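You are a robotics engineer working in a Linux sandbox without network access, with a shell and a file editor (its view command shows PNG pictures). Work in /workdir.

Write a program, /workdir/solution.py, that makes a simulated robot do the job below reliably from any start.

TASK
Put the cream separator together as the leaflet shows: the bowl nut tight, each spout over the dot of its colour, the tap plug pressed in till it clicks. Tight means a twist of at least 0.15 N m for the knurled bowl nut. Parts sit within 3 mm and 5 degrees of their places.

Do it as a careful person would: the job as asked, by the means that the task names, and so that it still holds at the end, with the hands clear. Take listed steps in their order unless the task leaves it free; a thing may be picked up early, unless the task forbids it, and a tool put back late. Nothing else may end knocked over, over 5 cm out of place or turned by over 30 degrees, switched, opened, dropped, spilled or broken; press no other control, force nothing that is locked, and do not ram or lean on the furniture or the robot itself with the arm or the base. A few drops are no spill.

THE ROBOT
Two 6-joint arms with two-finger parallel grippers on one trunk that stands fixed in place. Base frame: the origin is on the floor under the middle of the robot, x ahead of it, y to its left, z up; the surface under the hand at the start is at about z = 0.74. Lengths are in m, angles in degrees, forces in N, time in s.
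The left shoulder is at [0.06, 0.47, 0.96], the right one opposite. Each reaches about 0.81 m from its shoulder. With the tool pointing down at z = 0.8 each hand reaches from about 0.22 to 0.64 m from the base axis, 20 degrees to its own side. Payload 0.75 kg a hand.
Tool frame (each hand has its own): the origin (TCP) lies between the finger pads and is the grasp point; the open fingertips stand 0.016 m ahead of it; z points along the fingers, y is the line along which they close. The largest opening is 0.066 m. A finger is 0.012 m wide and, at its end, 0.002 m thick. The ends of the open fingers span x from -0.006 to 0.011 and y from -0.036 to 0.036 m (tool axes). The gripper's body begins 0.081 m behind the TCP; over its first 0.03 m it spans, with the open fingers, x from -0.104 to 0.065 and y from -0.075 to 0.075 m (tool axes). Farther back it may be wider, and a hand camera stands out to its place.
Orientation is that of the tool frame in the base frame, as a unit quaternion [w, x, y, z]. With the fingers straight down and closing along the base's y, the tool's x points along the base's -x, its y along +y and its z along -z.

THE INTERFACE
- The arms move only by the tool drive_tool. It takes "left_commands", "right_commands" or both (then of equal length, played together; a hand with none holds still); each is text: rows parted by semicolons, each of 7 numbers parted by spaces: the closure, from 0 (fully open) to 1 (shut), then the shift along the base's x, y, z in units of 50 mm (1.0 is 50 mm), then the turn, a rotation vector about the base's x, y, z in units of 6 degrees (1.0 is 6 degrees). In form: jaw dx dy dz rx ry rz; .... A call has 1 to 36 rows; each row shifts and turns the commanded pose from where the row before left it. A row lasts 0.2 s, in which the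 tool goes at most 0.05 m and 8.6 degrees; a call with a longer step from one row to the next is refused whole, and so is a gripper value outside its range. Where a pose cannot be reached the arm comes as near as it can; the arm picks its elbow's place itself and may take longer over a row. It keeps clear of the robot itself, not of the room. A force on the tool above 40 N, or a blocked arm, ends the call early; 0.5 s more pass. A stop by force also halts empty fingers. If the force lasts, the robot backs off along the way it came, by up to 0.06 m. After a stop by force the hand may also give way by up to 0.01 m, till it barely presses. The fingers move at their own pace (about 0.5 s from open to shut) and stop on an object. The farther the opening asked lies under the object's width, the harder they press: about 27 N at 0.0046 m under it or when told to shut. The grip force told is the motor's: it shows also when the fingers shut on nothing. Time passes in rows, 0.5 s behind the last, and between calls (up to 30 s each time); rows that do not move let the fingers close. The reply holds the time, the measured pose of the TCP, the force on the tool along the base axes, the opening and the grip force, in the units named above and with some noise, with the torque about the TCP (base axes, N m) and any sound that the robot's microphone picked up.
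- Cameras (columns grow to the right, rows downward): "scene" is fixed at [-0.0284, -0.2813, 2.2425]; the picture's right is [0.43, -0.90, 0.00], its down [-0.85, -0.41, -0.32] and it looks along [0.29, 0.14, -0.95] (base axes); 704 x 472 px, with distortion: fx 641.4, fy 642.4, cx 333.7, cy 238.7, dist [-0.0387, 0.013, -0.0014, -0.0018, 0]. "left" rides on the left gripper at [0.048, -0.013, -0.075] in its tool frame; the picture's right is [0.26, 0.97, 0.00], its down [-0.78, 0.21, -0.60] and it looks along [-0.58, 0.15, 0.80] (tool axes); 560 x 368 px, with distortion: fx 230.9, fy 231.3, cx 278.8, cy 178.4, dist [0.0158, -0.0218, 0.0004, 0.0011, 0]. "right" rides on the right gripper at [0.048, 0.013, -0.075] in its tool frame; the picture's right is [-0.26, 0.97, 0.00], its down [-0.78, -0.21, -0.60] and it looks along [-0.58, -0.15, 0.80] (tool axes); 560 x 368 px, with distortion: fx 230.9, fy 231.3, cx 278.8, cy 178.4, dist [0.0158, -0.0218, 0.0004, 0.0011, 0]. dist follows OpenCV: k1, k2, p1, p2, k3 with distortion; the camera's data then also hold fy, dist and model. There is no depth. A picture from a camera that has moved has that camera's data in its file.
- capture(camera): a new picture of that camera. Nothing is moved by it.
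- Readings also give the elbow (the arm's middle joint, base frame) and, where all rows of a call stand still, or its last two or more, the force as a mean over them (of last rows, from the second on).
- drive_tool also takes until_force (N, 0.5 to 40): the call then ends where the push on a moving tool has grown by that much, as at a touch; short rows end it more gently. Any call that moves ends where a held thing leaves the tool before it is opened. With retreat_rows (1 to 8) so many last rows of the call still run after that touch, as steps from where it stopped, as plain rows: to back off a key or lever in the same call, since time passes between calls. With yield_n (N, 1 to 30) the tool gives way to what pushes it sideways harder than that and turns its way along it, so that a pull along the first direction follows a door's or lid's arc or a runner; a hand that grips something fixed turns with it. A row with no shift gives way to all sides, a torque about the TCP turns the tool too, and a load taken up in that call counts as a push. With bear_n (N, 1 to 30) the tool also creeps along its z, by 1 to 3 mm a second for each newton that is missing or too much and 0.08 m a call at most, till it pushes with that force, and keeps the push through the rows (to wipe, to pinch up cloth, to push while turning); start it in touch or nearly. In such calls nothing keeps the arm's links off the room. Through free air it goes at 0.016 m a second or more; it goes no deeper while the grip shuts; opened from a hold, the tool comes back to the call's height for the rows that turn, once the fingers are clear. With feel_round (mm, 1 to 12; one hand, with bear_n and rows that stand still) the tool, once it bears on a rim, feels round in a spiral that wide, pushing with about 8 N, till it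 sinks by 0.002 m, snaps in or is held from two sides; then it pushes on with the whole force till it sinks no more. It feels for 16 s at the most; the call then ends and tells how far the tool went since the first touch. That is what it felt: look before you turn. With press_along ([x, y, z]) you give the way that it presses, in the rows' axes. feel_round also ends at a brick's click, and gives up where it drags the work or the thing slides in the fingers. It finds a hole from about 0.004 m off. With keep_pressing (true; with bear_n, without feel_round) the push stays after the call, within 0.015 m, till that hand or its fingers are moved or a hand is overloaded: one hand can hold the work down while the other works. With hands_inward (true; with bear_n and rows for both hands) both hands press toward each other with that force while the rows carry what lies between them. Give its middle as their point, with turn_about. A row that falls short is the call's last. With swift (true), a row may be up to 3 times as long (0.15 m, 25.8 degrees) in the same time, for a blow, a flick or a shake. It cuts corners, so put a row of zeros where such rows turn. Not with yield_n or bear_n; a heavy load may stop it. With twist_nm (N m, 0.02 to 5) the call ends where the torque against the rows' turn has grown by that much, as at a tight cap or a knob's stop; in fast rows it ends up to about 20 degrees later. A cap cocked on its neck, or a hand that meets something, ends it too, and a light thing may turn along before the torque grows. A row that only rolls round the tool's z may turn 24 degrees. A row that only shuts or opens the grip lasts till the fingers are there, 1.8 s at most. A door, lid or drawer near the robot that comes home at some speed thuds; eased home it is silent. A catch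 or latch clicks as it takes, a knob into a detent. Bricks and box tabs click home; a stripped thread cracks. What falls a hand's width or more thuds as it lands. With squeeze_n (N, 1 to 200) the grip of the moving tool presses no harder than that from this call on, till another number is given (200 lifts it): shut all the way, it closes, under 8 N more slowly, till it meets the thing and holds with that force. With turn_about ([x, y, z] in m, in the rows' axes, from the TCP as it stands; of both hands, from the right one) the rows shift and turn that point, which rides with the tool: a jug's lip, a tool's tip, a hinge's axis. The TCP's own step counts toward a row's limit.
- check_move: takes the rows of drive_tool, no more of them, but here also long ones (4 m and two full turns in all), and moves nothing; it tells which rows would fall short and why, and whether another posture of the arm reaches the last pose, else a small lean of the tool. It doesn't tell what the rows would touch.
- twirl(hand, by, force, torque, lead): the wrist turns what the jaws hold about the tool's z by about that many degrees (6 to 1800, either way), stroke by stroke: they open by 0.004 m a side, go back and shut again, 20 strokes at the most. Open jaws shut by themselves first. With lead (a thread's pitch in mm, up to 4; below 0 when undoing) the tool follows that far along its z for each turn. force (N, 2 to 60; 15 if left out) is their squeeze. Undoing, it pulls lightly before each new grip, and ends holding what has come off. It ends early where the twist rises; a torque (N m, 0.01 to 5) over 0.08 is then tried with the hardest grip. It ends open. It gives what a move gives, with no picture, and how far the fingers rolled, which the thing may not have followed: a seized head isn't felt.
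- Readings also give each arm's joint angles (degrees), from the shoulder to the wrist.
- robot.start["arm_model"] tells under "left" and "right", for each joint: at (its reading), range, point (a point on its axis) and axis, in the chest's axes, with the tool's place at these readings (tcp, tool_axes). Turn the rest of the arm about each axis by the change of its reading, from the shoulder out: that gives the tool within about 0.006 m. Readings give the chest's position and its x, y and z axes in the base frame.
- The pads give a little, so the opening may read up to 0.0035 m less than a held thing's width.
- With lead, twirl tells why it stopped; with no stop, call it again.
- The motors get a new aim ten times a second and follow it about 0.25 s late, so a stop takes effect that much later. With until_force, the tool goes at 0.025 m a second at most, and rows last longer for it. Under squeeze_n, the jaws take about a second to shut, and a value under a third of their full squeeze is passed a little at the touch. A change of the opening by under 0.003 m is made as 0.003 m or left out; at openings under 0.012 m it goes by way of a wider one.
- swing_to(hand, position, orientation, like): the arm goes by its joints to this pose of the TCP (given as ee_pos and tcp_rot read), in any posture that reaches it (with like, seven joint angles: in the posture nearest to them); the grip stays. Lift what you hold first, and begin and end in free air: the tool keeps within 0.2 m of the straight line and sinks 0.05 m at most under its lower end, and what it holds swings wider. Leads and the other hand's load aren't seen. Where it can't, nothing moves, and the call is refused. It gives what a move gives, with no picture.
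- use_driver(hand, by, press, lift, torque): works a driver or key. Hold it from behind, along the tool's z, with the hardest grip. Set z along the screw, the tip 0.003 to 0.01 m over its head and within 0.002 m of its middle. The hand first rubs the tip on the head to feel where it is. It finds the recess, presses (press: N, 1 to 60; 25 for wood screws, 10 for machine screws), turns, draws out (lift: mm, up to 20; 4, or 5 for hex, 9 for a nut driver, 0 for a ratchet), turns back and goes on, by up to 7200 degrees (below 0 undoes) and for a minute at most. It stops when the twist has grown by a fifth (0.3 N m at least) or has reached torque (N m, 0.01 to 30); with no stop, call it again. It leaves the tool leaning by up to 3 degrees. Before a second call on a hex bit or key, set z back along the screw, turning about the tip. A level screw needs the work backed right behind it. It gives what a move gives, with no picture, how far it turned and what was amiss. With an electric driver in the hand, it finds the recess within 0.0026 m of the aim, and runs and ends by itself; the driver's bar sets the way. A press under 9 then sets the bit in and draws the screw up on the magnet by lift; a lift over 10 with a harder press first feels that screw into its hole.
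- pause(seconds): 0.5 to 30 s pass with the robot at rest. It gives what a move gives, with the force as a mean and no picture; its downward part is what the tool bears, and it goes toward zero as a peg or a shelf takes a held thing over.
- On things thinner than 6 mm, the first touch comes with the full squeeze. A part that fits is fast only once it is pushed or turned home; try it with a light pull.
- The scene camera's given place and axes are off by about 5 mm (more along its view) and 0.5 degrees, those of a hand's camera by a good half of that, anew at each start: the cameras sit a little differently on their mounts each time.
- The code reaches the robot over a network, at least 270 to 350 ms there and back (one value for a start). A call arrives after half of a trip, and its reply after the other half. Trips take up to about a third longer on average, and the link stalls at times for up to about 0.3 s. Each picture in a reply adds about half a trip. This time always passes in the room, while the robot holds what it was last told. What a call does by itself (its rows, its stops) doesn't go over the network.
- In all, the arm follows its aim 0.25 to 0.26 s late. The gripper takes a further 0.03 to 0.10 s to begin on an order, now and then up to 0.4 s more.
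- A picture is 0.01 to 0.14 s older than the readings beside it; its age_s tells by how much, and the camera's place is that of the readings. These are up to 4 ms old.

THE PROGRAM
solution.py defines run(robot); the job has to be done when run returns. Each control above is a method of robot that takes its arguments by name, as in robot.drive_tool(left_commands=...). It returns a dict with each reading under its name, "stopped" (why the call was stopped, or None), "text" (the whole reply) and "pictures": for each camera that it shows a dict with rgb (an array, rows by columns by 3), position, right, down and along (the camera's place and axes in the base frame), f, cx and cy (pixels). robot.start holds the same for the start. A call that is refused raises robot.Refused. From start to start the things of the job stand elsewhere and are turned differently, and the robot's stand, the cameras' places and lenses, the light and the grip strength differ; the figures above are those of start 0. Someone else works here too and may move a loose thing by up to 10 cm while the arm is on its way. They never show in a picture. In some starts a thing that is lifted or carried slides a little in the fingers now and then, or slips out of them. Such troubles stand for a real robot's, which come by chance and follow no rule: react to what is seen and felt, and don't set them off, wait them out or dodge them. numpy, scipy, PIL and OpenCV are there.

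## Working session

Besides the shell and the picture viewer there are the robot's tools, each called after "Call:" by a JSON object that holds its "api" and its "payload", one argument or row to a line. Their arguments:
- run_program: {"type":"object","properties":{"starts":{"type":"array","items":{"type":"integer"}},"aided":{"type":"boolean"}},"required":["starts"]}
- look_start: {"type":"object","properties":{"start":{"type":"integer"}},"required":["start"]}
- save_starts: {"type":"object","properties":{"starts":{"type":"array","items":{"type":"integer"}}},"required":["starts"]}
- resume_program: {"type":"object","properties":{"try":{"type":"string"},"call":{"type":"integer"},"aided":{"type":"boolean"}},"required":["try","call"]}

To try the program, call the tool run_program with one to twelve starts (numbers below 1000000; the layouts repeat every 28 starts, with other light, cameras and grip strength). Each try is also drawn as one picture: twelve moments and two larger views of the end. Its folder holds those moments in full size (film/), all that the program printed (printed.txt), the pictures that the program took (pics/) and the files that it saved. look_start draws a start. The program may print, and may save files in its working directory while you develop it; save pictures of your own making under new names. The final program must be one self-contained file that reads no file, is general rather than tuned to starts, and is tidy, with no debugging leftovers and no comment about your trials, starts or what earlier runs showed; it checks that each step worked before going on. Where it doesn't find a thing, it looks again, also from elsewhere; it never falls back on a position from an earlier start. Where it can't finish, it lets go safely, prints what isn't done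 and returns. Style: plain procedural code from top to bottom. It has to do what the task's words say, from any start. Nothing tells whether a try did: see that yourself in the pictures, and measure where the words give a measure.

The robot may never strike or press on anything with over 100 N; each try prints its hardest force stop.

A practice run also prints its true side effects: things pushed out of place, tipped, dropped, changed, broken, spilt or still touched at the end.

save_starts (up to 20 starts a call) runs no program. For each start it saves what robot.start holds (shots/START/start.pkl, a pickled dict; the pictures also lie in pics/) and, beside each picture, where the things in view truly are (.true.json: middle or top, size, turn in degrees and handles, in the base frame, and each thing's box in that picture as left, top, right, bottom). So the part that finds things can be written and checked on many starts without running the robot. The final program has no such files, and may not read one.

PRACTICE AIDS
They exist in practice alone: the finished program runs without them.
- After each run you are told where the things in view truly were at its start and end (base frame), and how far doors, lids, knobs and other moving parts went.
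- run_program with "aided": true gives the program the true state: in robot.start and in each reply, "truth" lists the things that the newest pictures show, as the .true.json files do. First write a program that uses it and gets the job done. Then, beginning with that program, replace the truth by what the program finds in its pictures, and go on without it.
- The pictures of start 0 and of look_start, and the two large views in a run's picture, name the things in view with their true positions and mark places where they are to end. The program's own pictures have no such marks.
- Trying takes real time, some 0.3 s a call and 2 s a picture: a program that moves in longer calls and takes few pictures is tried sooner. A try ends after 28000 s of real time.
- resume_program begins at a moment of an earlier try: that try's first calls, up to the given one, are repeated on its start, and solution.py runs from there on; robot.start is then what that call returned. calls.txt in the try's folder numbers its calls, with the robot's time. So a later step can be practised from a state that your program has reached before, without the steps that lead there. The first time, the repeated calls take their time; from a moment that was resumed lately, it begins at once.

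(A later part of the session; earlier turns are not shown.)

```bash
cd /workdir; cat tmp/dry_a.txt | cut -c1-220 | tail -80; ps aux | grep dry | head -3; cat dev/dbg.py
```

```text
0 (529 calls 77s) disc 1: l take>travel room -7 apart 103 | relay plug 4.5>1.0 | blue spout: no post left
3 (515 calls 165s) top disc: watch l top disc Non | blue spout: no post left
4 (494 calls 77s) disc 1: no post left | top disc: watch l top disc Non | blue spout: no post left | plug: FAIL no hand can bring it home in fit_part
5 (505 calls 88s) disc 1: l take>travel room -7 apart 82 | disc 3: watch l disc 3 None  | disc 5: watch l disc 5 None  | disc 6: watch l disc 6 None  | top disc: watch l top disc Non | hood: watch l hood None [] | blue s
6 (516 calls 77s) disc 1: l take>travel room -3 apart 101 | disc 5: watch l disc 5 None  | relay plug 3.1>1.0 | blue spout: no post left
7 (517 calls 79s) disc 1: l take>travel room -6 apart 104 | relay plug 6.5>1.2 | yellow spout: watch l yellow spout
8 (496 calls 85s) base: watch l base None [] | disc 1: l take>travel room -7 apart 45 | disc 3: watch l disc 3 None  | disc 5: watch l disc 5 None  | disc 6: watch l disc 6 None  | top disc: watch l top disc Non | relay 
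9 (515 calls 73s) disc 1: l take>travel room -7 apart 93 | relay plug 2.7>0.9 | yellow spout: pipe unseen
10 (530 calls 67s) relay plug 3.8>1.0
11 (518 calls 72s) disc 1: l take>travel room -5 apart 97 | relay plug 3.3>0.9 | blue spout: no post left
12 (527 calls 69s) disc 1: no post left | top disc: watch l top disc Non | relay plug 5.5>1.7
agent    10204  0.0  0.0   4320  2680 ?        S    03:13   0:00 grep dry
import pickle, time, copy
np.set_printoptions(precision=4, suppress=True, linewidth=200)
LOG = []
CALLS = [0]
def record(*entry): LOG.append(entry)
def snapshot(): return copy.deepcopy((ARMS, THINGS, {k: (v.astype(np.float32) if k == 'P' else v) for k, v in STATE.items() if k not in ('robot', 'reply', 'views')}))
def record_picture(hand, picture, truth=None): LOG.append(('picture', hand, picture, snapshot(), truth, CALLS[0]))
def _grip():
    import copyreg, types
    copyreg.pickle(Grip, lambda g: (types.SimpleNamespace, (), dict(g._asdict())))
def save_log():
    import copyreg, types
    copyreg.pickle(Grip, lambda g: (types.SimpleNamespace, (), dict(g._asdict())))
    try: pickle.dump(LOG, open('log.pkl', 'wb'))
    except Exception as e: print('log not saved', e)
def note(*words):
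    text = ' '.join(('%.2f' % w if isinstance(w, float) else str(np.round(w, 1)) if isinstance(w, np.ndarray) else str(w)) for w in words)
    LOG.append(('note', CALLS[0], text, time.time(), STATE.get('reply', {}).get('time')))
def checkpoint(label): LOG.append(('checkpoint', label, CALLS[0], copy.deepcopy((ARMS, THINGS, {k: v for k, v in STATE.items() if k not in ('robot', 'reply', 'views')}))))
class Counted:
    def __init__(self, robot): self.robot = robot
    def __getattr__(self, name):
        f = getattr(self.robot, name)
        if name in ('start', 'Refused'): return f
        def call(**k):
            CALLS[0] += 1
            return f(**k)
        return call
def load_checkpoint(robot, run, label):
    import glob
    e = [e for e in pickle.load(open(glob.glob('/workdir/runs/%s*' % run)[0] + '/log.pkl', 'rb')) if e[0] == 'checkpoint' and e[1] == label][-1]
    a, t, s = e[3]; ARMS.update(a); THINGS.update(t); STATE.update(s); STATE['robot'] = robot; CALLS[0] = e[2]
def truth_of(*names):
    e = [e for e in LOG if e[0] == 'picture'][-1][4] or []
    return [(t['name'][:10], t['centre'][:2], t['foot_top_z'], t['yaw'], t['tilt']) for t in (e['things'] if isinstance(e, dict) else e) if any(n in t['name'] for n in names)]
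def brief(t):
    t = (t['things'] if isinstance(t, dict) else t) or []
    return {x['name']: (x['centre'][0], x['centre'][1], x['foot_top_z'][0], x['yaw'], x['tilt']) for x in t if x['foot_top_z'][0] > 0.8 or 'plug' in x['name']}
```

```bash
cd /workdir; wc -l src/*; ls; ls tmp | head -80; cat dev/dry.py
```

```text
   134 src/a_geometry.py
    77 src/b_arm.py
    50 src/c_shapes.py
   132 src/d_belief.py
   372 src/e_vision.py
   286 src/f_find.py
   260 src/g_room.py
   100 src/h_plan.py
    92 src/i_survey.py
   154 src/j_watch.py
   269 src/k_handle.py
   159 src/l_check.py
   112 src/m_nut.py
   110 src/n_job.py
    30 src/z_run.py
  2337 total
__pycache__
dev
pics
runs
shots
solution.py
src
start0
tmp
V.pkl
V2.pkl
a.png
a.py
a.txt
b.txt
dry_a.txt
dry_b.txt
e1.py
exp1.py
fail_10.pkl
fail_2.pkl
fail_24.pkl
fail_27.pkl
fail_4.pkl
fail_5.pkl
fail_8.pkl
fing.pkl
log.pkl
m.png
m1.png
m2.png
m3.png
main.py
o1
o2
p1.py
p2.py
p3.py
p4.py
p5.py
p6.py
replay5.pkl
snap_0.pkl
snap_10.pkl
snap_11.pkl
snap_12.pkl
snap_13.pkl
snap_14.pkl
snap_15.pkl
snap_16.pkl
snap_17.pkl
snap_18.pkl
snap_19.pkl
snap_2.pkl
snap_23.pkl
snap_24.pkl
snap_25.pkl
snap_26.pkl
snap_27.pkl
snap_3.pkl
snap_4.pkl
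snap_5.pkl
snap_6.pkl
snap_7.pkl
snap_8.pkl
snap_9.pkl
src_v016
src_v018
v1.py
v2.py
v3.py
v4.py
v5.py
# dry.py "n,n" [v] [cups] : the whole job with a perfect arm and stubbed vision
exec(open('/workdir/dev/lib.py').read())
import traceback; _grip()
OUT = []; NOW = {'step': '', 'width': 0.0, 'worst': {}}
VERB = 'v' in sys.argv
def reply():
    STATE['reply'] = {'stopped': None, 'time': 0, **{h + k: [0, 0, 0] for h in SIDE for k in ('_contact_force', '_wrist_torque')}}
    return dict(STATE['reply'])
def send(hand, aims, **o):
    CALLS[0] += 1
    a = ARMS[hand]; a['width'] = max(OPENING * (1 - a['jaw']), NOW['width'] if held_by(hand) or NOW.get('taking') == hand else 0); return reply()
def follow(hand, path, rest=1, free=True, **o):
    send(hand, []); a = ARMS[hand]
    skip = [NOW.get('name')] + (['hood', 'nut'] if 'tight' in NOW['step'] else [])
    room = min(gaps([tool_pose(hand, q) for q in path], hand_balls(a['width']), skip).min(), gaps([forearm_pose(hand, q) for q in path], FOREARM_BALLS).min())
    gap = arms_apart(hand, path, [ARMS[other_hand(hand)]['q']]).min()
    caller = [f.name for f in traceback.extract_stack() if f.name not in ('follow', 'move', 'glide', 'send')][-2:]
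    if room < -1.5 * MM or gap < (0 if 'tight' in NOW['step'] else 8 * MM): OUT.append('%s: %s %s room %.0f apart %.0f' % (NOW['step'], hand[0], '>'.join(caller), room / MM, gap / MM))
    a['q'] = path[-1].copy(); a['aim'] = path[-1].copy(); return reply()
def photograph(hand): CALLS[0] += 1; return blank_view(hand, ARMS[hand]['q'], ARMS[hand]['width'])
def fit_pose(view, name, edges=None, limit=60):
    T = predict(view, name)[0]
    if T[2, 3] < -0.1: return None
    p = visible_edges(view, THINGS[name]['kind'], T)[0]; free = uncovered(view, name, carry(T, p)); p = p[free]
    if len(p) < 12: return None
    return {'T': T, 'prior': T, 'quality': 0.8, 'surprise': 0, 'shown': free.mean(), 'count': len(p), 'outlying': np.ones((np.hypot(p[:, 0], p[:, 1]) > 0.065).sum())}
def absorb(*a): pass
def truth_of(*a): return ""
def hunt(view, name, *a): return track(view, name)
def track_neighbours(*a): pass
def view_machine(hand, skip=None): return dict(photograph(hand), fits=[])
def track_lying_plug(view): return track(view, 'plug')
def pipe_yaw(*a): return 0.0, 0.8
def record(*a): pass
def search(name, views=()): OUT.append(NOW['step'] + ': SEARCH ' + name); THINGS[name]['lost'] = False; return True
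def note(*w):
    text = ' '.join(('%.1f' % x if isinstance(x, float) else str(np.round(x)) if isinstance(x, np.ndarray) else str(x)) for x in w)
    if VERB and w[0] in ('plan', 'relay', 'post', 'strokes', 'press with', 'take off', 'turn spout', 'draw out', 'push'): print('   ', text[:150])
    if w[0] == 'no post' or w[0] == 'watch' and w[3] is None and not NOW['worst'].get((NOW['step'], 'w')): OUT.append(NOW['step'] + ': ' + text[:20]); NOW['worst'][NOW['step'], 'w'] = 1
    if w[0] == 'plan' and w[4] > 7 or w[0] == 'press with' and w[2] > 7: OUT.append(text[:60])
    if w[0] == 'relay': OUT.append('relay %s %.1f>%.1f' % (w[1], w[5], w[6][0]))
def press(hand, q, point, force, shift):
    STATE['heard'] += 'snap' if 'press' in NOW['step'] and force > 6 else ''; return reply()
_take, _stroke, _seek = take, stroke_nut, seek_pipe
def take(name, plan):
    NOW.update(name=name, width=plan['grip'].width * MM, taking=plan['hand'])
    try: _take(name, plan)
    finally: NOW['taking'] = None
def stroke_nut(hand, grip, stroke):
    THINGS['nut']['T'] = frame([0, 0, 0.164]); NOW.update(width=0.028, taking=hand); _stroke(hand, grip, stroke); NOW['taking'] = None; return True
def seek_pipe(hands, name):
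    ok = _seek(hands, name)
    if not ok: OUT.append(NOW['step'] + ': pipe unseen')
    return ok
def extra_turns():
    for name, angle in ('blue spout', 20), ('blue spout', -20), ('yellow spout', 15), ('yellow spout', -15):
        NOW.update(step='turn %s %d' % (name[0], angle), name=name)
        THINGS[name]['T'] = invert(pose_of('stand')) @ seat_of(name) @ frame(R=about_z(angle * DEG))
        try: measure_spout(name); turn_spout(name, 0)
        except RuntimeError as e: OUT.append('%s: FAIL %s' % (NOW['step'], e))
        THINGS[name]['T'] = invert(pose_of('stand')) @ seat_of(name)
def extra_mend():
    for name in CUPS[:0:-1]: NOW['step'] = 'off ' + name; take_off(name)
def dry(n):
    restore(pickle.load(open('/workdir/tmp/snap_%d.pkl' % n, 'rb'))); STATE['heard'] = ''; OUT.clear(); CALLS[0] = 0; NOW['worst'] = {}; t = time.time()
    for a in ARMS.values(): a.update(borne=0, squeeze=0.0, jaw=0.0, width=OPENING, aim=a['q'].copy())
    for th in THINGS.values(): th.pop('origin', None)
    reply()
    if 'cups' in sys.argv:
        for name in list(SEATS)[:11]:
            if name in ('base', 'hood', 'nut'): believe(name, invert(pose_of('stand')) @ seat_of(name), np.zeros(6), 'stand')
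            else: del THINGS[name]
    todo = list(steps())[12 if 'cups' in sys.argv else 0:] + ([('turns', extra_turns, ()), ('mend', extra_mend, ())] if 'x' in sys.argv else [])
    for aim, step, names in todo:
        NOW.update(step=aim.replace('fit the ', '').replace(' the', '')[:12], name=names[0] if names else 'plug')
        if VERB: print(aim)
        try: step(*names)
        except RuntimeError as e:
            OUT.append('%s: FAIL %s in %s' % (NOW['step'], e, '>'.join(f.name for f in traceback.extract_tb(e.__traceback__)[1:-1])))
            pickle.dump(snapshot(), open('/workdir/tmp/fail_%d.pkl' % n, 'wb'))
            if not names: continue
            believe(names[0], invert(pose_of('stand')) @ seat_of(names[0]), np.zeros(6), 'stand')
            THINGS[names[0]].setdefault('origin', frame([0.3, -0.45, TABLE]))
            for h in SIDE: ARMS[h].update(q=readings_for(h, frame([0.36, 0.45 * SIDE[h], 1.03], leaning(0, 10 * DEG))), jaw=0.0)
    print(n, '(%d calls %.0fs)' % (CALLS[0], time.time() - t), ' | '.join(dict.fromkeys(OUT)), flush=True)
if __name__ == '__main__':
    for n in sys.argv[1].split(','): dry(int(n))
```

```bash
cd /workdir; cat src/a_geometry.py src/b_arm.py src/c_shapes.py
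```

```text
"""Puts the cream separator together with two soft arms, guided by their hand cameras."""
import collections
import itertools

import cv2
import numpy as np
from scipy.spatial.distance import cdist

MM, DEG = 0.001, np.pi / 180
TABLE = 0.74
UP = np.array([0.0, 0.0, 1.0])
STATE = {}
ARMS = {}
THINGS = {}

# ---------------------------------------------------------------- geometry

UPPER_ARM, FOREARM, WRIST, ELBOW_BEND = 0.3059, 0.300, 0.1997, 11.2 * DEG
SIDE = {'left': 1.0, 'right': -1.0}
JOINT_LOW = np.array([-170, -95, 24, -165, 12, -168]) * DEG
JOINT_HIGH = np.array([170, 66, 165, 165, 120, 168]) * DEG


def turn(vector):
    return cv2.Rodrigues(np.asarray(vector, float))[0]


def turn_vector(R):
    skew = np.array([R[2, 1] - R[1, 2], R[0, 2] - R[2, 0], R[1, 0] - R[0, 1]]) / 2
    size = np.linalg.norm(skew)
    return skew * np.arctan2(size, (np.trace(R) - 1) / 2) / max(size, 1e-12)


def about_y(angle):
    c, s = np.cos(angle), np.sin(angle)
    return np.array([[c, 0, s], [0, 1, 0], [-s, 0, c]])


def about_z(angle):
    c, s = np.cos(angle), np.sin(angle)
    return np.array([[c, -s, 0], [s, c, 0], [0, 0, 1]])


def frame(position=(0, 0, 0), R=None):
    T = np.eye(4)
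    T[:3, 3] = position
    if R is not None:
        T[:3, :3] = R
    return T


def invert(T):
    return frame(-T[:3, :3].T @ T[:3, 3], T[:3, :3].T)


def carry(T, points):
    return np.asarray(points) @ T[:3, :3].T + T[:3, 3]


def shifted(T, shift):
    return frame(T[:3, 3] + shift, T[:3, :3])


def nudged(T, step):
    """T shifted by step[:3] and turned about its own origin by step[3:]."""
    return frame(T[:3, 3] + step[:3], turn(step[3:]) @ T[:3, :3])


def difference(A, B):
    """The step that nudges B into A."""
    return np.r_[A[:3, 3] - B[:3, 3], turn_vector(A[:3, :3] @ B[:3, :3].T)]


def cross_matrix(v):
    return np.array([[0, -v[2], v[1]], [v[2], 0, -v[0]], [-v[1], v[0], 0]])


def wrap(angle):
    return (angle + np.pi) % (2 * np.pi) - np.pi


def leaning(azimuth, tilt):
    """Tool axes with the fingers down and leaning toward the azimuth, the camera under them."""
    return about_z(azimuth) @ about_y(np.pi - tilt)


def shoulder(hand):
    return np.array([0.06, 0.47 * SIDE[hand], 0.96])


def linkage(hand, q):
    """The tool's pose at these joint angles, with each joint's axis and a point on it."""
    waist = about_z(q[0])
    fore = waist @ about_y(q[1] + q[2])
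    rolled = fore @ about_z(q[3])
    R = rolled @ about_y(q[4]) @ about_z(q[5])
    root = shoulder(hand)
    elbow = root + UPPER_ARM * (waist @ about_y(q[1] + ELBOW_BEND))[:, 2]
    wrist = elbow + FOREARM * fore[:, 2]
    axes = np.array([UP, waist[:, 1], waist[:, 1], fore[:, 2], rolled[:, 1], R[:, 2]])
    return frame(wrist + WRIST * R[:, 2], R), axes, np.array([root, root, elbow, wrist, wrist, wrist])


def forward(hand, q):
    return linkage(hand, q)[0]


def jacobian(hand, q, point):
    _, axes, pivots = linkage(hand, q)
    return np.hstack([np.cross(axes, point - pivots), axes]).T


def inverse(hand, T):
    """Joint angles for a tool pose, or None where it is out of reach."""
    wrist = T[:3, 3] - WRIST * T[:3, 2] - shoulder(hand)
    cosine = (wrist @ wrist - UPPER_ARM ** 2 - FOREARM ** 2) / (2 * UPPER_ARM * FOREARM)
    if abs(cosine) > 1:
        return None
    waist, bend = np.arctan2(wrist[1], wrist[0]), np.arccos(cosine)
    lean = np.arctan2(np.hypot(*wrist[:2]), wrist[2]) - np.arctan2(FOREARM * np.sin(bend), UPPER_ARM + FOREARM * cosine)
    M = (about_z(waist) @ about_y(lean + bend)).T @ T[:3, :3]
    return np.array([waist, lean - ELBOW_BEND, bend + ELBOW_BEND, np.arctan2(M[1, 2], M[0, 2]),
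                     np.arccos(np.clip(M[2, 2], -1, 1)), np.arctan2(M[2, 1], -M[2, 0])])


def gravity_levers(hand, q):
    """How hard the arm's weight turns each joint, about 1 at full stretch."""
    T, axes, pivots = linkage(hand, q)
    centres = np.array([pivots[2], pivots[3], carry(T, [-0.02, 0, -0.12])])
    weights = np.array([[0, 0, 0], [0.5, 0.5, 0.9], [0, 0.8, 1.6], [0, 0, 12], [0, 0, 12], [0, 0, 12]])
    arms = weights @ centres - weights.sum(1)[:, None] * pivots
    return (np.cross(arms, -UP) * axes).sum(1)


# ---------------------------------------------------------------- moving the arms

OPENING = 0.066
STICK = np.array([0.03, 0.10, 0.05, 0.08, 0.08, 0.15]) * DEG
STIFFNESS = np.array([100, 400, 430, 12, 57, 11.5])


def demand(condition, trouble):
    if not condition:
        raise RuntimeError(trouble)


def take_readings(reply):
    for hand, arm in ARMS.items():
        q = np.delete(reply[hand + '_joint angles'], 2) * DEG
        q[[0, 3, 5]] *= -SIDE[hand]
        tcp = forward(hand, q)[:3, 3]
        J = jacobian(hand, q, tcp)[:3]
        arm['q'] = q + J.T @ np.linalg.solve(J @ J.T + 0.03 * np.eye(3), reply[hand + '_ee_pos'] - tcp)
        arm['width'] = reply[hand + '_gripper_width']
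        arm['squeeze'] = reply[hand + '_grip_force']  #dbg
        arm['borne'] = reply[hand + '_contact_force'][2]
    STATE['heard'] += reply.get('heard') or ''
    STATE['reply'] = reply  #dbg
    record('reply', dict({k: v for k, v in reply.items() if k not in ('pictures', 'truth', 'arm_model', 'text')}, call=CALLS[0], true=brief(reply.get('truth'))), {h: (a['q'], a.get('aim'), a.get('way')) for h, a in ARMS.items()})  #dbg
    return reply


def lead(hand, q, way):
    """How far each motor's aim lies from its joint while that moves this way, by sag and friction."""
    load = gravity_levers(hand, q)
    friction = np.array([0.14, 0.40 + 0.95 * abs(load[1]), 0.42, 0.14, 0.22, 0.14])
    return (way * friction - load * [0, 1.6, 0.45, 0.3, 0.35, 0]) * DEG


def send(hand, aims, **options):
    """Plays motor aims, one row each; a step too long for a row is split."""
    arm, rows = ARMS[hand], []
    last = forward(hand, arm['aim'])
    for aim in aims:
        pose = forward(hand, aim)
        step = difference(pose, last)
        count = int(max(np.linalg.norm(step[:3]) / 0.049, np.linalg.norm(step[3:]) / (8.5 * DEG))) + 1
        row = np.r_[arm['jaw'], step[:3] / 0.05 / count, step[3:] / (6 * DEG) / count]
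        rows += [' '.join('%.5f' % value for value in row)] * count
        last, arm['aim'] = pose, aim
    for first in range(0, len(rows), 36):
        reply = take_readings(STATE['robot'].drive_tool(**{hand + '_commands': '; '.join(rows[first:first + 36])}, **options))
        if reply['stopped']:
            break
    return reply


def follow(hand, path, rest=1, free=True, **options):
    """Leads the joints along a path. A move in free air also shows where the aim has drifted to."""
    arm = ARMS[hand]
    held, aim, way, aims = arm['q'], arm['aim'], arm['way'], []
    moved, trust = np.zeros(6, bool), min(0.3 + np.abs(path[-1] - held).max() / (40 * DEG), 0.7)
    for q in path:
        moving = np.abs(q - held) > STICK
        new_way = np.where(moving, np.sign(q - held), way)
        ahead = lead(hand, q, new_way)
        if not aims and new_way[1] != way[1]:
            aims.append(np.where(moving, held + ahead, aim))
        held, aim, way = np.where(moving, q, held), np.where(moving, q + ahead, aim), new_way
        moved |= moving
        aims.append(aim)
    arm['way'] = way
    reply = send(hand, aims + [aim] * rest, **options)
    if reply['stopped']:
        arm['way'] = np.zeros(6)
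        arm['aim'] = arm['q'] + lead(hand, arm['q'], arm['way'])
    elif free:
        arm['aim'] = arm['aim'] + trust * moved * (arm['q'] - held)
    return reply


# ---------------------------------------------------------------- the parts

def body(outline, place=None, rounded=False):
    """A solid of revolution: (radius, height) corners in mm, up the outside and down the inside."""
    return {'outline': np.reshape(outline, (-1, 2)) * MM, 'place': frame() if place is None else place, 'rounded': rounded}


def box(place, x, y, z):
    """A box by its ranges in mm along the axes of a place."""
    ranges = np.array([x, y, z]) * MM
    return invert(place @ frame(ranges.mean(1))), (ranges[:, 1] - ranges[:, 0]) / 2


def cup(height, inside):
    """A cup that stands with its foot lip in the chamfered rim of the one below."""
    return body([45, 0, 45, 7.8, 52, 7.8, 52, height, 47.3, height, 45.8, height - 1.5] + inside)


def pipe(height):
    return body([7, 56, 7, 117.5, 4.8, 117.5], frame(height * MM * UP, about_y(100.4 * DEG)))


DOTS = {'blue spout': np.array([-44, 62.5, 7.4]) * MM, 'yellow spout': np.array([-44, -62.5, 7.4]) * MM}
SHAPES = {
    'stand': [body([50.3, 7, 35.2, 20.3, 35.2, 61.3, 52, 75, 52, 96.8, 47.3, 96.8, 45.8, 95.3, 45.8, 75.7, 12.1, 75.7, 12.1, 88, 5, 88, 5, 111, 0, 111])],
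    'base': [body([35.2, 0, 35.2, 4.8, 28.1, 4.8, 28.1, 8.8, 13, 8.8, 13, 30.2, 8, 30.2, 8, 73, 4.6, 74.6, 4.6, 87, 0, 87])],
    'ring': [body([29.8, 0, 35, 0, 35, 4.8, 29.8, 4.8, 29.8, 0])],
    'disc': [body([29.7, 0, 29.7, 2.6, 13, 24.6, 8.45, 24.6])],
    'top disc': [body([29.7, 0, 29.7, 2.6, 11.7, 24, 11.7, 34.7, 8.4, 34.7])],
    'hood': [body([35.1, 0, 35.1, 28, 16, 54.1, 16, 66, 8.2, 66])],
    'nut': [body([14.55, 0, 14.55, 13, 5, 13])],
    'blue spout': [cup(58, [45.8, 39, 42, 39, 42, 45, 38.9, 45, 38.9, 36, 45.8, 36, 45.8, 8, 42.5, 8, 42.5, 0, 45, 0]), pipe(55.6)],
    'yellow spout': [cup(42, [45.8, 15, 25, 15, 25, 21, 21.8, 21, 21.8, 12, 42.5, 12, 42.5, 0, 45, 0]), pipe(31.6)],
    'chamber': [cup(46, [45.8, 11, 30, 11, 30, 17, 27.8, 17, 27.8, 11, 3.5, 11])],
    'float': [body([25, 0, 25, 10, 23, 12, 7, 12, 7, 24, 5, 26, 0, 26], rounded=True)],
    'tank': [body([45, 0, 45, 8, 52, 8, 80, 50, 80, 80, 76.3, 80, 76.3, 50.2, 47.9, 11.1, 10, 11.1, 10, 26, 5.8, 26])],
    'holder': [body([24, 0, 24, 4.6, 12, 4.6, 12, 20, 4.4, 20])],
    'plug': [body([0, 0, 4.4, 0, 4.4, 14, 7.6, 14, 7.6, 18.2, 5.05, 18.2, 5.05, 63.7, 11.7, 63.7, 11.7, 82, 0, 82])],
}

# The stand's plate, and what rises from it: column, bridge, crank and handle. Ranges in mm from the spindle.
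PLATE = (-72, 170), (-77, 77), (0, 7)
FITTINGS = [((90, 154), (-23, 23), (0, 126)), ((30, 90), (-20, 20), (0, 56)), ((113, 131), (-47, -23), (35, 112)), ((111, 133), (-100, -46), (33, 55))]

# The outline of a finger as its camera sees it, and two hulls round it: x, distance from the pad, z.
FINGER_EDGE = np.array([[-19.16, 5.12, -35.02], [-1.15, 0.15, 15.09], [8.54, 0.63, 16.58], [16.7, 19.3, -24.86]]) * MM
FINGER_HULLS = [np.array([[-1.2, 0.1, 15.1], [8.5, 0.6, 16.6], [-30, 8.1, -65], [20.8, 28.6, -45.6], [-30, 33, -65]]) * MM,
                np.array([[16, 23, -36], [23, 32, -39], [35, 5, -59], [32, 18, -78], [-19, 31, -70], [-30, 8.1, -65]]) * MM]
```

```bash
cd /workdir; cat src/g_room.py src/h_plan.py
```

```text
# ---------------------------------------------------------------- keeping clear

FIELD = 60

# Balls that fill a finger (x, distance from the pad, z, radius) and the rest of the hand (x, y, z, radius), in mm.
FINGER_BALLS = np.array([[1, 1, 14, 1.5], [7, 1.5, 15, 1.5], [-3, 3, 3, 3.5], [8, 4, 3, 4.5], [-9, 7, -12, 6.5], [9, 9, -12, 8.5],
                         [-15, 10, -27, 9], [13, 14, -27, 12], [-21, 15, -43, 14], [17, 18, -43, 16], [-10, 18, -60, 19], [10, 18, -60, 19]]) * MM
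HAND_BALLS = np.array([[x, y, -79, 21] for x in (-10, 10) for y in range(-60, 61, 24)] + [[36, 0, -84, 16], [54, -13, -79, 16], [54, 13, -79, 16],
                      [-78, 0, -114, 38], [-42, 0, -118, 26], [0, 0, -115, 38], [0, 0, -155, 38], [0, 0, -200, 45]]) * MM
FOREARM_BALLS = np.array([[0, 0, -behind, 46] for behind in range(0, 281, 40)]) * MM


def fixtures():
    """What stands up round the spindle: the stand's fittings, the leaflet, the jug and the wall."""
    if not known('stand'):
        return []
    stand = pose_of('stand')
    jug, wall = ((290, 430), (-560, -400), (0, 190)), ((440, 600), (-900, 900), (0, 900))
    return [box(stand, *ranges) for ranges in FITTINGS + [jug, wall]] + STATE['leaflet']


def furniture():
    """The fixtures with the robot's deck, the stand's plate and the rack."""
    plate = [box(pose_of('stand'), *PLATE)] if known('stand') else []
    return fixtures() + plate + STATE['rack'] + [box(frame(), (-300, 190), (-620, 620), (0, 835))]


def distance_field(outline):
    """Distances from a solid of revolution on a 1 mm grid of radius and height."""
    corners = np.rint(np.r_[[[-0.002, outline[0, 1]]], outline, [[-0.002, outline[-1, 1]]]] / MM + [0, FIELD]).astype(np.int32)
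    outside = np.ones(corners.max(0)[::-1] + FIELD, np.uint8)
    cv2.fillPoly(outside, [corners], 0)
    return (cv2.distanceTransform(outside, cv2.DIST_L2, 5) - cv2.distanceTransform(1 - outside, cv2.DIST_L2, 5)) * MM


FIELDS = {kind: [distance_field(solid['outline']) for solid in solids] for kind, solids in SHAPES.items()}


def gaps(poses, balls, skip=()):
    """For each pose of a set of balls, the least room between them and anything round about."""
    poses = np.asarray(poses)
    points = balls[:, :3] @ poses[:, :3, :3].transpose(0, 2, 1) + poses[:, None, :3, 3]
    low, high = points.min((0, 1)), points.max((0, 1))
    room = points[..., 2] - TABLE
    for back, half in furniture():
        beyond = np.abs(carry(back, points)) - half
        room = np.minimum(room, np.linalg.norm(np.maximum(beyond, 0), axis=-1) + np.minimum(beyond.max(-1), 0))
    for name, thing in THINGS.items():
        T = pose_of(name)
        far = np.linalg.norm(T[:3, 3] - np.clip(T[:3, 3], low, high)) > REACH[thing['kind']] + FIELD * MM
        if name in skip or thing['lost'] or thing['parent'] in ARMS or far:
            continue
        for solid, field in zip(SHAPES[thing['kind']], FIELDS[thing['kind']]):
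            x, y, z = np.moveaxis(carry(invert(T @ solid['place']), points) / MM, -1, 0)
            rows = np.clip(z + FIELD + 0.5, 0, field.shape[0] - 1).astype(int)
            columns = np.minimum(np.hypot(x, y) + 0.5, field.shape[1] - 1).astype(int)
            distance = field[rows, columns]
            room = np.minimum(room, np.where(distance < (FIELD - 3) * MM, distance, 1))
    return (room - balls[:, 3]).min(1)


def apart(poses, balls, other_poses, other_balls):
    """The least room between two sets of balls, for each pair of their poses."""
    mine = np.concatenate([carry(T, balls[:, :3]) for T in poses])
    room = [(cdist(mine, carry(T, other_balls[:, :3])) - other_balls[:, 3]).min(1) for T in other_poses]
    return (np.reshape(room, (len(other_poses), len(poses), -1)) - balls[:, 3]).min(2).T


def forearm_pose(hand, q):
    """A frame at the wrist whose z runs along the forearm, away from the elbow."""
    return frame(linkage(hand, q)[2][3], about_z(q[0]) @ about_y(q[1] + q[2]))


def arm_parts(hand, joints):
    return ([tool_pose(hand, q) for q in joints], moving_balls(hand)), ([forearm_pose(hand, q) for q in joints], FOREARM_BALLS)


def arm_room(hand, joints):
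    """The least room round the hand, its load and the forearm at each posture."""
    return np.min([gaps(*part) for part in arm_parts(hand, joints)], axis=0)


def arms_apart(hand, joints, other_joints):
    """The least room between one arm at each posture and the other at any of its postures."""
    pairs = itertools.product(arm_parts(hand, joints), arm_parts(other_hand(hand), other_joints))
    return np.min([apart(*mine, *theirs) for mine, theirs in pairs], axis=(0, 2))


def other_hand(hand):
    return 'left' if hand == 'right' else 'right'


def hand_balls(width):
    fingers = FINGER_BALLS + [0, width / 2, 0, 0]
    return np.r_[fingers, fingers * [1, -1, 1, 1], HAND_BALLS]


def thing_balls(kind, T):
    """Points all over a thing's surface."""
    angles, rings = np.arange(12) * np.pi / 6, []
    for solid in SHAPES[kind]:
        outline = np.r_[solid['outline'][:1] * [0.1, 1], solid['outline']]
        for a, b in zip(outline, outline[1:]):
            for r, z in np.linspace(a, b, int(np.hypot(*(b - a)) / 0.02) + 2)[1:]:
                rings.append(carry(T @ solid['place'], np.c_[r * np.cos(angles), r * np.sin(angles), np.full(12, z)]))
    return np.pad(np.concatenate(rings), ((0, 0), (0, 1)))


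def held_by(hand):
    return next((name for name, thing in THINGS.items() if thing['parent'] == hand), None)


def moving_balls(hand):
    """The hand with what it holds."""
    name, balls = held_by(hand), hand_balls(max(ARMS[hand]['width'], OPENING * (1 - ARMS[hand]['jaw'])))
    return balls if name is None else np.r_[balls, thing_balls(THINGS[name]['kind'], THINGS[name]['T'])]


def note_rack():
    """The board, pegs and bars that the discs and the ring lie on stay obstacles when those are gone."""
    names = [name for name in DISCS + ['top disc', 'ring'] if not THINGS[name]['lost']]
    places = np.array([pose_of(name)[:3, 3] * [1, 1, 0] + TABLE * UP for name in names])
    steps = (places[:, None] - places)[..., :2].reshape(-1, 2) @ [1, 1j]
    yaw = np.angle((steps[np.abs(np.abs(steps) - 0.09) < 0.015] ** 4).sum()) / 4
    STATE['rack'] = []
    for name, place in zip(names, places):
        place = frame(place, about_z(yaw))
        uprights = [((-20, -14), (-38, 38), (0, 18)), ((14, 20), (-38, 38), (0, 18))] if name == 'ring' else [((-8, 8), (-8, 8), (0, 46))]
        STATE['rack'] += [box(place, *ranges) for ranges in uprights + [((-46, 46), (-46, 46), (0, 8))]]


# ---------------------------------------------------------------- going places

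def within_limits(q):
    return q is not None and (q > JOINT_LOW).all() and (q < JOINT_HIGH).all()


def eased(count):
    """Parts of a way for so many rows, with a soft start and a softer end."""
    speeds = np.minimum(np.minimum(np.arange(1, count + 1) / 2, np.arange(count, 0, -1) / 3), 1)
    return np.cumsum(speeds) / speeds.sum()


def line(hand, T, pace=0.012, start=None):
    """Joint readings along the straight way to a pose, as far as it can be reached."""
    start = tool_pose(hand) if start is None else start
    step = difference(T, start)
    length = max(np.linalg.norm(step[:3]), 0.2 * np.linalg.norm(step[3:]))
    path = []
    for part in eased(int(length / pace) + (3 if length > pace else 1)):
        q = readings_for(hand, nudged(start, part * step))
        if q is None or q[2] < JOINT_LOW[2] - 6 * DEG or np.abs(q - (path or [ARMS[hand]['q']])[-1]).max() > 40 * DEG:
            break
        path.append(q)
    return path


def move(hand, path, **options):
    demand(path, 'the arm cannot reach there')
    reply = follow(hand, path, **options)
    demand(not reply['stopped'], reply['stopped'])


def glide(hand, T, pace=0.012):
    move(hand, line(hand, T, pace))


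def settle(hand, T, point, sideways, upward):
    """Corrects the hand till a point of it is that near its place, or as low as what lies under it allows."""
    for attempt in range(7):
        if ARMS[hand]['borne'] > 16:
            relax(hand)
            T = shifted(T, (tool_pose(hand)[2, 3] + 0.5 * MM - T[2, 3]) * UP)
        amiss = carry(T, point) - carry(tool_pose(hand), point)
        level = abs(amiss[2]) < upward * (1 + attempt / 6)
        if attempt == 6 or level and np.linalg.norm(amiss[:2]) < sideways * (1 + attempt / 6):
            return
        glide(hand, shifted(T, -amiss[2] * UP) if level else T)


def bent_way(hand, end, bends):
    """The joints' way to a posture, bent near its start and near its end, and how much room it lacks at worst."""
    start, t = ARMS[hand]['q'], np.linspace(0, 1, 41)[:, None]
    path = start + (end - start) * t * t * (3 - 2 * t) + 3 * t * (1 - t) * ((1 - t) * bends[0] + t * bends[1])
    if (path < np.min([JOINT_LOW, start, end], 0) - DEG).any() or (path > np.max([JOINT_HIGH, start, end], 0) + DEG).any():
        return path, np.inf, bends
    gone = distances_along(hand, path)
    room = np.minimum(arm_room(hand, path), arms_apart(hand, path, [ARMS[other_hand(hand)]['q']]))
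    wanted = np.minimum(np.minimum(room[0] + 0.25 * gone, room[-1] + 0.25 * (gone[-1] - gone)) - 4 * MM, 25 * MM)
    return path, (wanted - room).max(), bends


def arch(hand, end, trials=0):
    """A way to a posture that arches as high as the things on it call for; where that fails, other bends are tried."""
    best, chance = (None, np.inf, None), np.random.default_rng(0)
    for lift in np.array([0, 5, 10, 16, 24, 34, 46, 60]) * DEG:
        if best[1] > 0:
            best = min(best, bent_way(hand, end, np.array([[0, -lift, 0, 0, 0, 0]] * 2)), key=lambda way: way[1])
    for _ in range(trials):
        if best[1] > 3 * MM:
            bends = 0.9 * best[2] + chance.normal(size=(2, 6)) * chance.uniform(2, 12) * DEG
            best = min(best, bent_way(hand, end, bends), key=lambda way: way[1])
    return best[:2]


def distances_along(hand, path):
    places = np.array([forward(hand, q)[:3, 3] for q in path])
    return np.r_[0, np.cumsum(np.linalg.norm(np.diff(places, axis=0), axis=1))]


def travel(hand, T):
    """Goes to a pose by the joints."""
    end = readings_for(hand, T)
    demand(end is not None, 'the arm cannot reach there')
    path, lacking = arch(hand, end, 300)
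    record('travel', hand, lacking, 0)  #dbg
    demand(lacking < 20 * MM, 'there is no clear way')
    steps = np.maximum(np.diff(distances_along(hand, path)) / 0.03, np.abs(np.diff(path, axis=0)).max(1) / (5 * DEG))
    effort = np.r_[0, np.cumsum(steps + 1e-6)]
    parts = eased(int(effort[-1]) + 3) * effort[-1]
    move(hand, list(np.array([np.interp(parts, effort, joint) for joint in path.T]).T))


def set_jaw(hand, width, **options):
    arm = ARMS[hand]
    arm['jaw'] = float(np.clip(1 - width / OPENING, 0, 1))
    return send(hand, [arm['aim']] * 2, **options)


def relax(hand):
    """Takes the motors' aims back to where the joints are, so that the hand no longer presses."""
    arm = ARMS[hand]
    arm['way'] = np.zeros(6)
    return send(hand, [arm['q'] + lead(hand, arm['q'], arm['way'])] * 2)


def press(hand, q, point, force, shift):
    """From the posture q, pushes down on a point with so many newtons and moves it sideways by a shift."""
    arm, J = ARMS[hand], jacobian(hand, q, point)
    torques = J[:3].T @ (-force * UP)
    bent = q + torques / STIFFNESS + np.linalg.solve(J, np.r_[shift, 0, 0, 0])
    way, arm['way'] = np.sign(torques) * (np.abs(torques) > 0.03 * force), np.zeros(6)
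    full = bent + lead(hand, q, way)
    return send(hand, [(arm['aim'] + full) / 2, full, full, full, bent + lead(hand, q, arm['way'])])


def park(hand):
    home = frame([0.36, 0.45 * SIDE[hand], 1.03], leaning(0, 10 * DEG))
    if np.linalg.norm(tool_pose(hand)[:3, 3] - home[:3, 3]) > 0.08:
        travel(hand, home)


def make_way(hand, poses):
    """Takes the other arm back if it stands near these poses or the way to the first of them."""
    joints = [q for q in (readings_for(hand, T) for T in poses) if q is not None]
    other = other_hand(hand)
    if joints and arms_apart(hand, joints + list(arch(hand, joints[0])[0][10:]), [ARMS[other]['q']]).min() < 0.022:
        park(other)


# ---------------------------------------------------------------- choosing grips

# Where a part is held (radius, height) and how far along the pads; the opening to come with, to hold and to let go, in mm;
# and how far the fingers may lean from the part's axis, in degrees. A part's later grips are makeshifts.
Grip = collections.namedtuple('Grip', 'radius height along opening width release tilts', defaults=[range(0, 66, 5)])
DISC_GRIPS = [Grip(0, 1.5, 10, 66, 59, 66), Grip(0, 1.5, 14.5, 66, 59, 66, range(0, 26, 5))]
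GRIPS = {'base': [Grip(0, 52, 4, 46, 15.6, 30)], 'ring': [Grip(32.4, 6.5, 11.5, 17, 5.3, 12.8)],
         'disc': DISC_GRIPS, 'top disc': DISC_GRIPS, 'hood': [Grip(0, 62, 10, 58, 32.4, 46)], 'nut': [Grip(0, 8, 11, 52, 28.4, 42)],
         'blue spout': [Grip(48.9, 54, 11, 26, 6.2, 28)], 'yellow spout': [Grip(48.9, 41, -2.5, 26, 6.2, 28)],
         'chamber': [Grip(48.9, 45, -2.5, 26, 6.2, 28)], 'float': [Grip(0, 21, 10, 34, 13.8, 26, range(0, 41, 5)), Grip(0, 21, 10, 34, 13.8, 26, (45, 50, 55))],
         'tank': [Grip(78.1, 77, -4.5, 24, 3.8, 26)],
         'plug': [Grip(0, 73, 9, 40, 23.4, 37, range(30, 151, 10)), Grip(0, 43, 12, 36, 10.1, 24, range(50, 151, 10)),
                  Grip(0, 16, 13, 36, 15.2, 27, range(40, 151, 10))]}
PAD_X = 3.3 * MM
TURNS = [frame(R=about_z(angle)) for angle in np.arange(0, 360, 15) * DEG]


def pad_point(grip):
    return np.array([PAD_X, 0, grip.along * MM])


def grip_pose(grip, tilt, side=1):
    """The tool's pose in a part's frame."""
    R = leaning(0, tilt * DEG)
    return frame(np.array([0, side * grip.radius, grip.height]) * MM - R @ pad_point(grip), R)


def backed(T, distance):
    return shifted(T, -distance * T[:3, 2])


def posture_cost(q):
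    if not within_limits(q):
        return np.inf
    stretch = (0.29 / np.sin((q[2] - ELBOW_BEND) / 2)) ** 2
    q = q / DEG
    return stretch + (max(35 - q[4], 0) / 20) ** 2 + (q[3] / 130) ** 4 + (q[5] / 150) ** 4 + (q[4] / 125) ** 8


def visit_costs(hand, skip, poses, rise, width):
    """How awkward it is to come to each pose along the fingers and to go up from it."""
    costs, stops, forearms = np.zeros(len(poses)), [], []
    for index, T in enumerate(poses):
        joints = []
        for stop in (T, backed(T, 0.05), shifted(T, rise * UP)):
            if costs[index] < np.inf:
                joints.append(readings_for(hand, stop) if T[2, 2] < 0.2 else None)
                costs[index] = max(costs[index], posture_cost(joints[-1]))
        if costs[index] < np.inf:
            stops += [T, backed(T, 0.02), backed(T, 0.05), shifted(T, rise / 2 * UP), shifted(T, rise * UP)]
            forearms.append(forearm_pose(hand, joints[0]))
    if stops:
        room = gaps(stops, hand_balls(width), skip).reshape(len(forearms), -1).min(1)
        room = np.minimum(room, gaps(forearms, FOREARM_BALLS, skip) - 10 * MM)
        costs[costs < np.inf] += np.where(room > -2 * MM, 2 * np.exp(-np.maximum(room, -0.01) / (4 * MM)), np.inf)
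    return costs


def all_holds(kind):
    """Every way of holding a part, each with the tool's poses all round the part's axis."""
    holds = []
    for (rank, grip), hand in itertools.product(enumerate(GRIPS[kind]), SIDE):
        for tilt, sign, side in itertools.product(grip.tilts, (1, -1), (1, -1) if grip.radius else (1,)):
            extra = 1.5 * rank + (0 if kind == 'plug' else ((sign * tilt - 25) / 35) ** 2)
            holds.append({'hand': hand, 'grip': grip, 'poses': [way @ grip_pose(grip, sign * tilt, side) for way in TURNS],
                          'costs': np.full(len(TURNS), extra), 'cost': extra})
            holds[-1]['tilt'] = sign * tilt  #dbg
    return holds


def with_costs(name, hold, role, poses, costs):
    """Adds a visit to a hold. A round part can be picked and placed from different sides, a spout cannot."""
    if name not in DOTS:
        return dict(hold, cost=hold['cost'] + costs.min(), **{role: poses[costs.argmin()]})
    costs = hold['costs'] + costs
    return dict(hold, costs=costs, cost=costs.min(), pick=poses[costs.argmin()], place=poses[costs.argmin()])


def picking(name, holds, start, limit=np.inf):
    """Those holds that can take a part from a pose. The plug's shaft swings round between the shutting jaws."""
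    able = []
    for hold in (hold for hold in holds if hold['cost'] < limit):
        grip = hold['grip']
        skews = np.array([0, -20, 20, -40, 40, -55, 55] if name == 'plug' and grip.height < 60 else [0])
        swings = [frame(grip.height * MM * UP, turn(skew * DEG * start[2, :3])) @ frame(-grip.height * MM * UP) for skew in skews]
        poses = [swing @ T for swing in swings for T in hold['poses']]
        costs = visit_costs(hold['hand'], [] if len(skews) > 1 else [name], [start @ T for T in poses],
                            0.005 if name == 'plug' else 0.05, grip.opening * MM)
        able.append(with_costs(name, hold, 'pick', poses, costs + np.repeat(skews / 35, len(TURNS)) ** 2))
    return sorted((hold for hold in able if hold['cost'] < limit), key=lambda hold: hold['cost'])


def placing(name, holds, goal, rise, limit=np.inf):
    """Those holds that can bring a part down to a goal from so high, the best first."""
    able = [with_costs(name, hold, 'place', hold['poses'],
                       visit_costs(hold['hand'], [name], [goal @ T for T in hold['poses']], rise, hold['grip'].release * MM))
            for hold in holds if hold['cost'] < limit]
    return sorted((hold for hold in able if hold['cost'] < limit), key=lambda hold: hold['cost'])
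```

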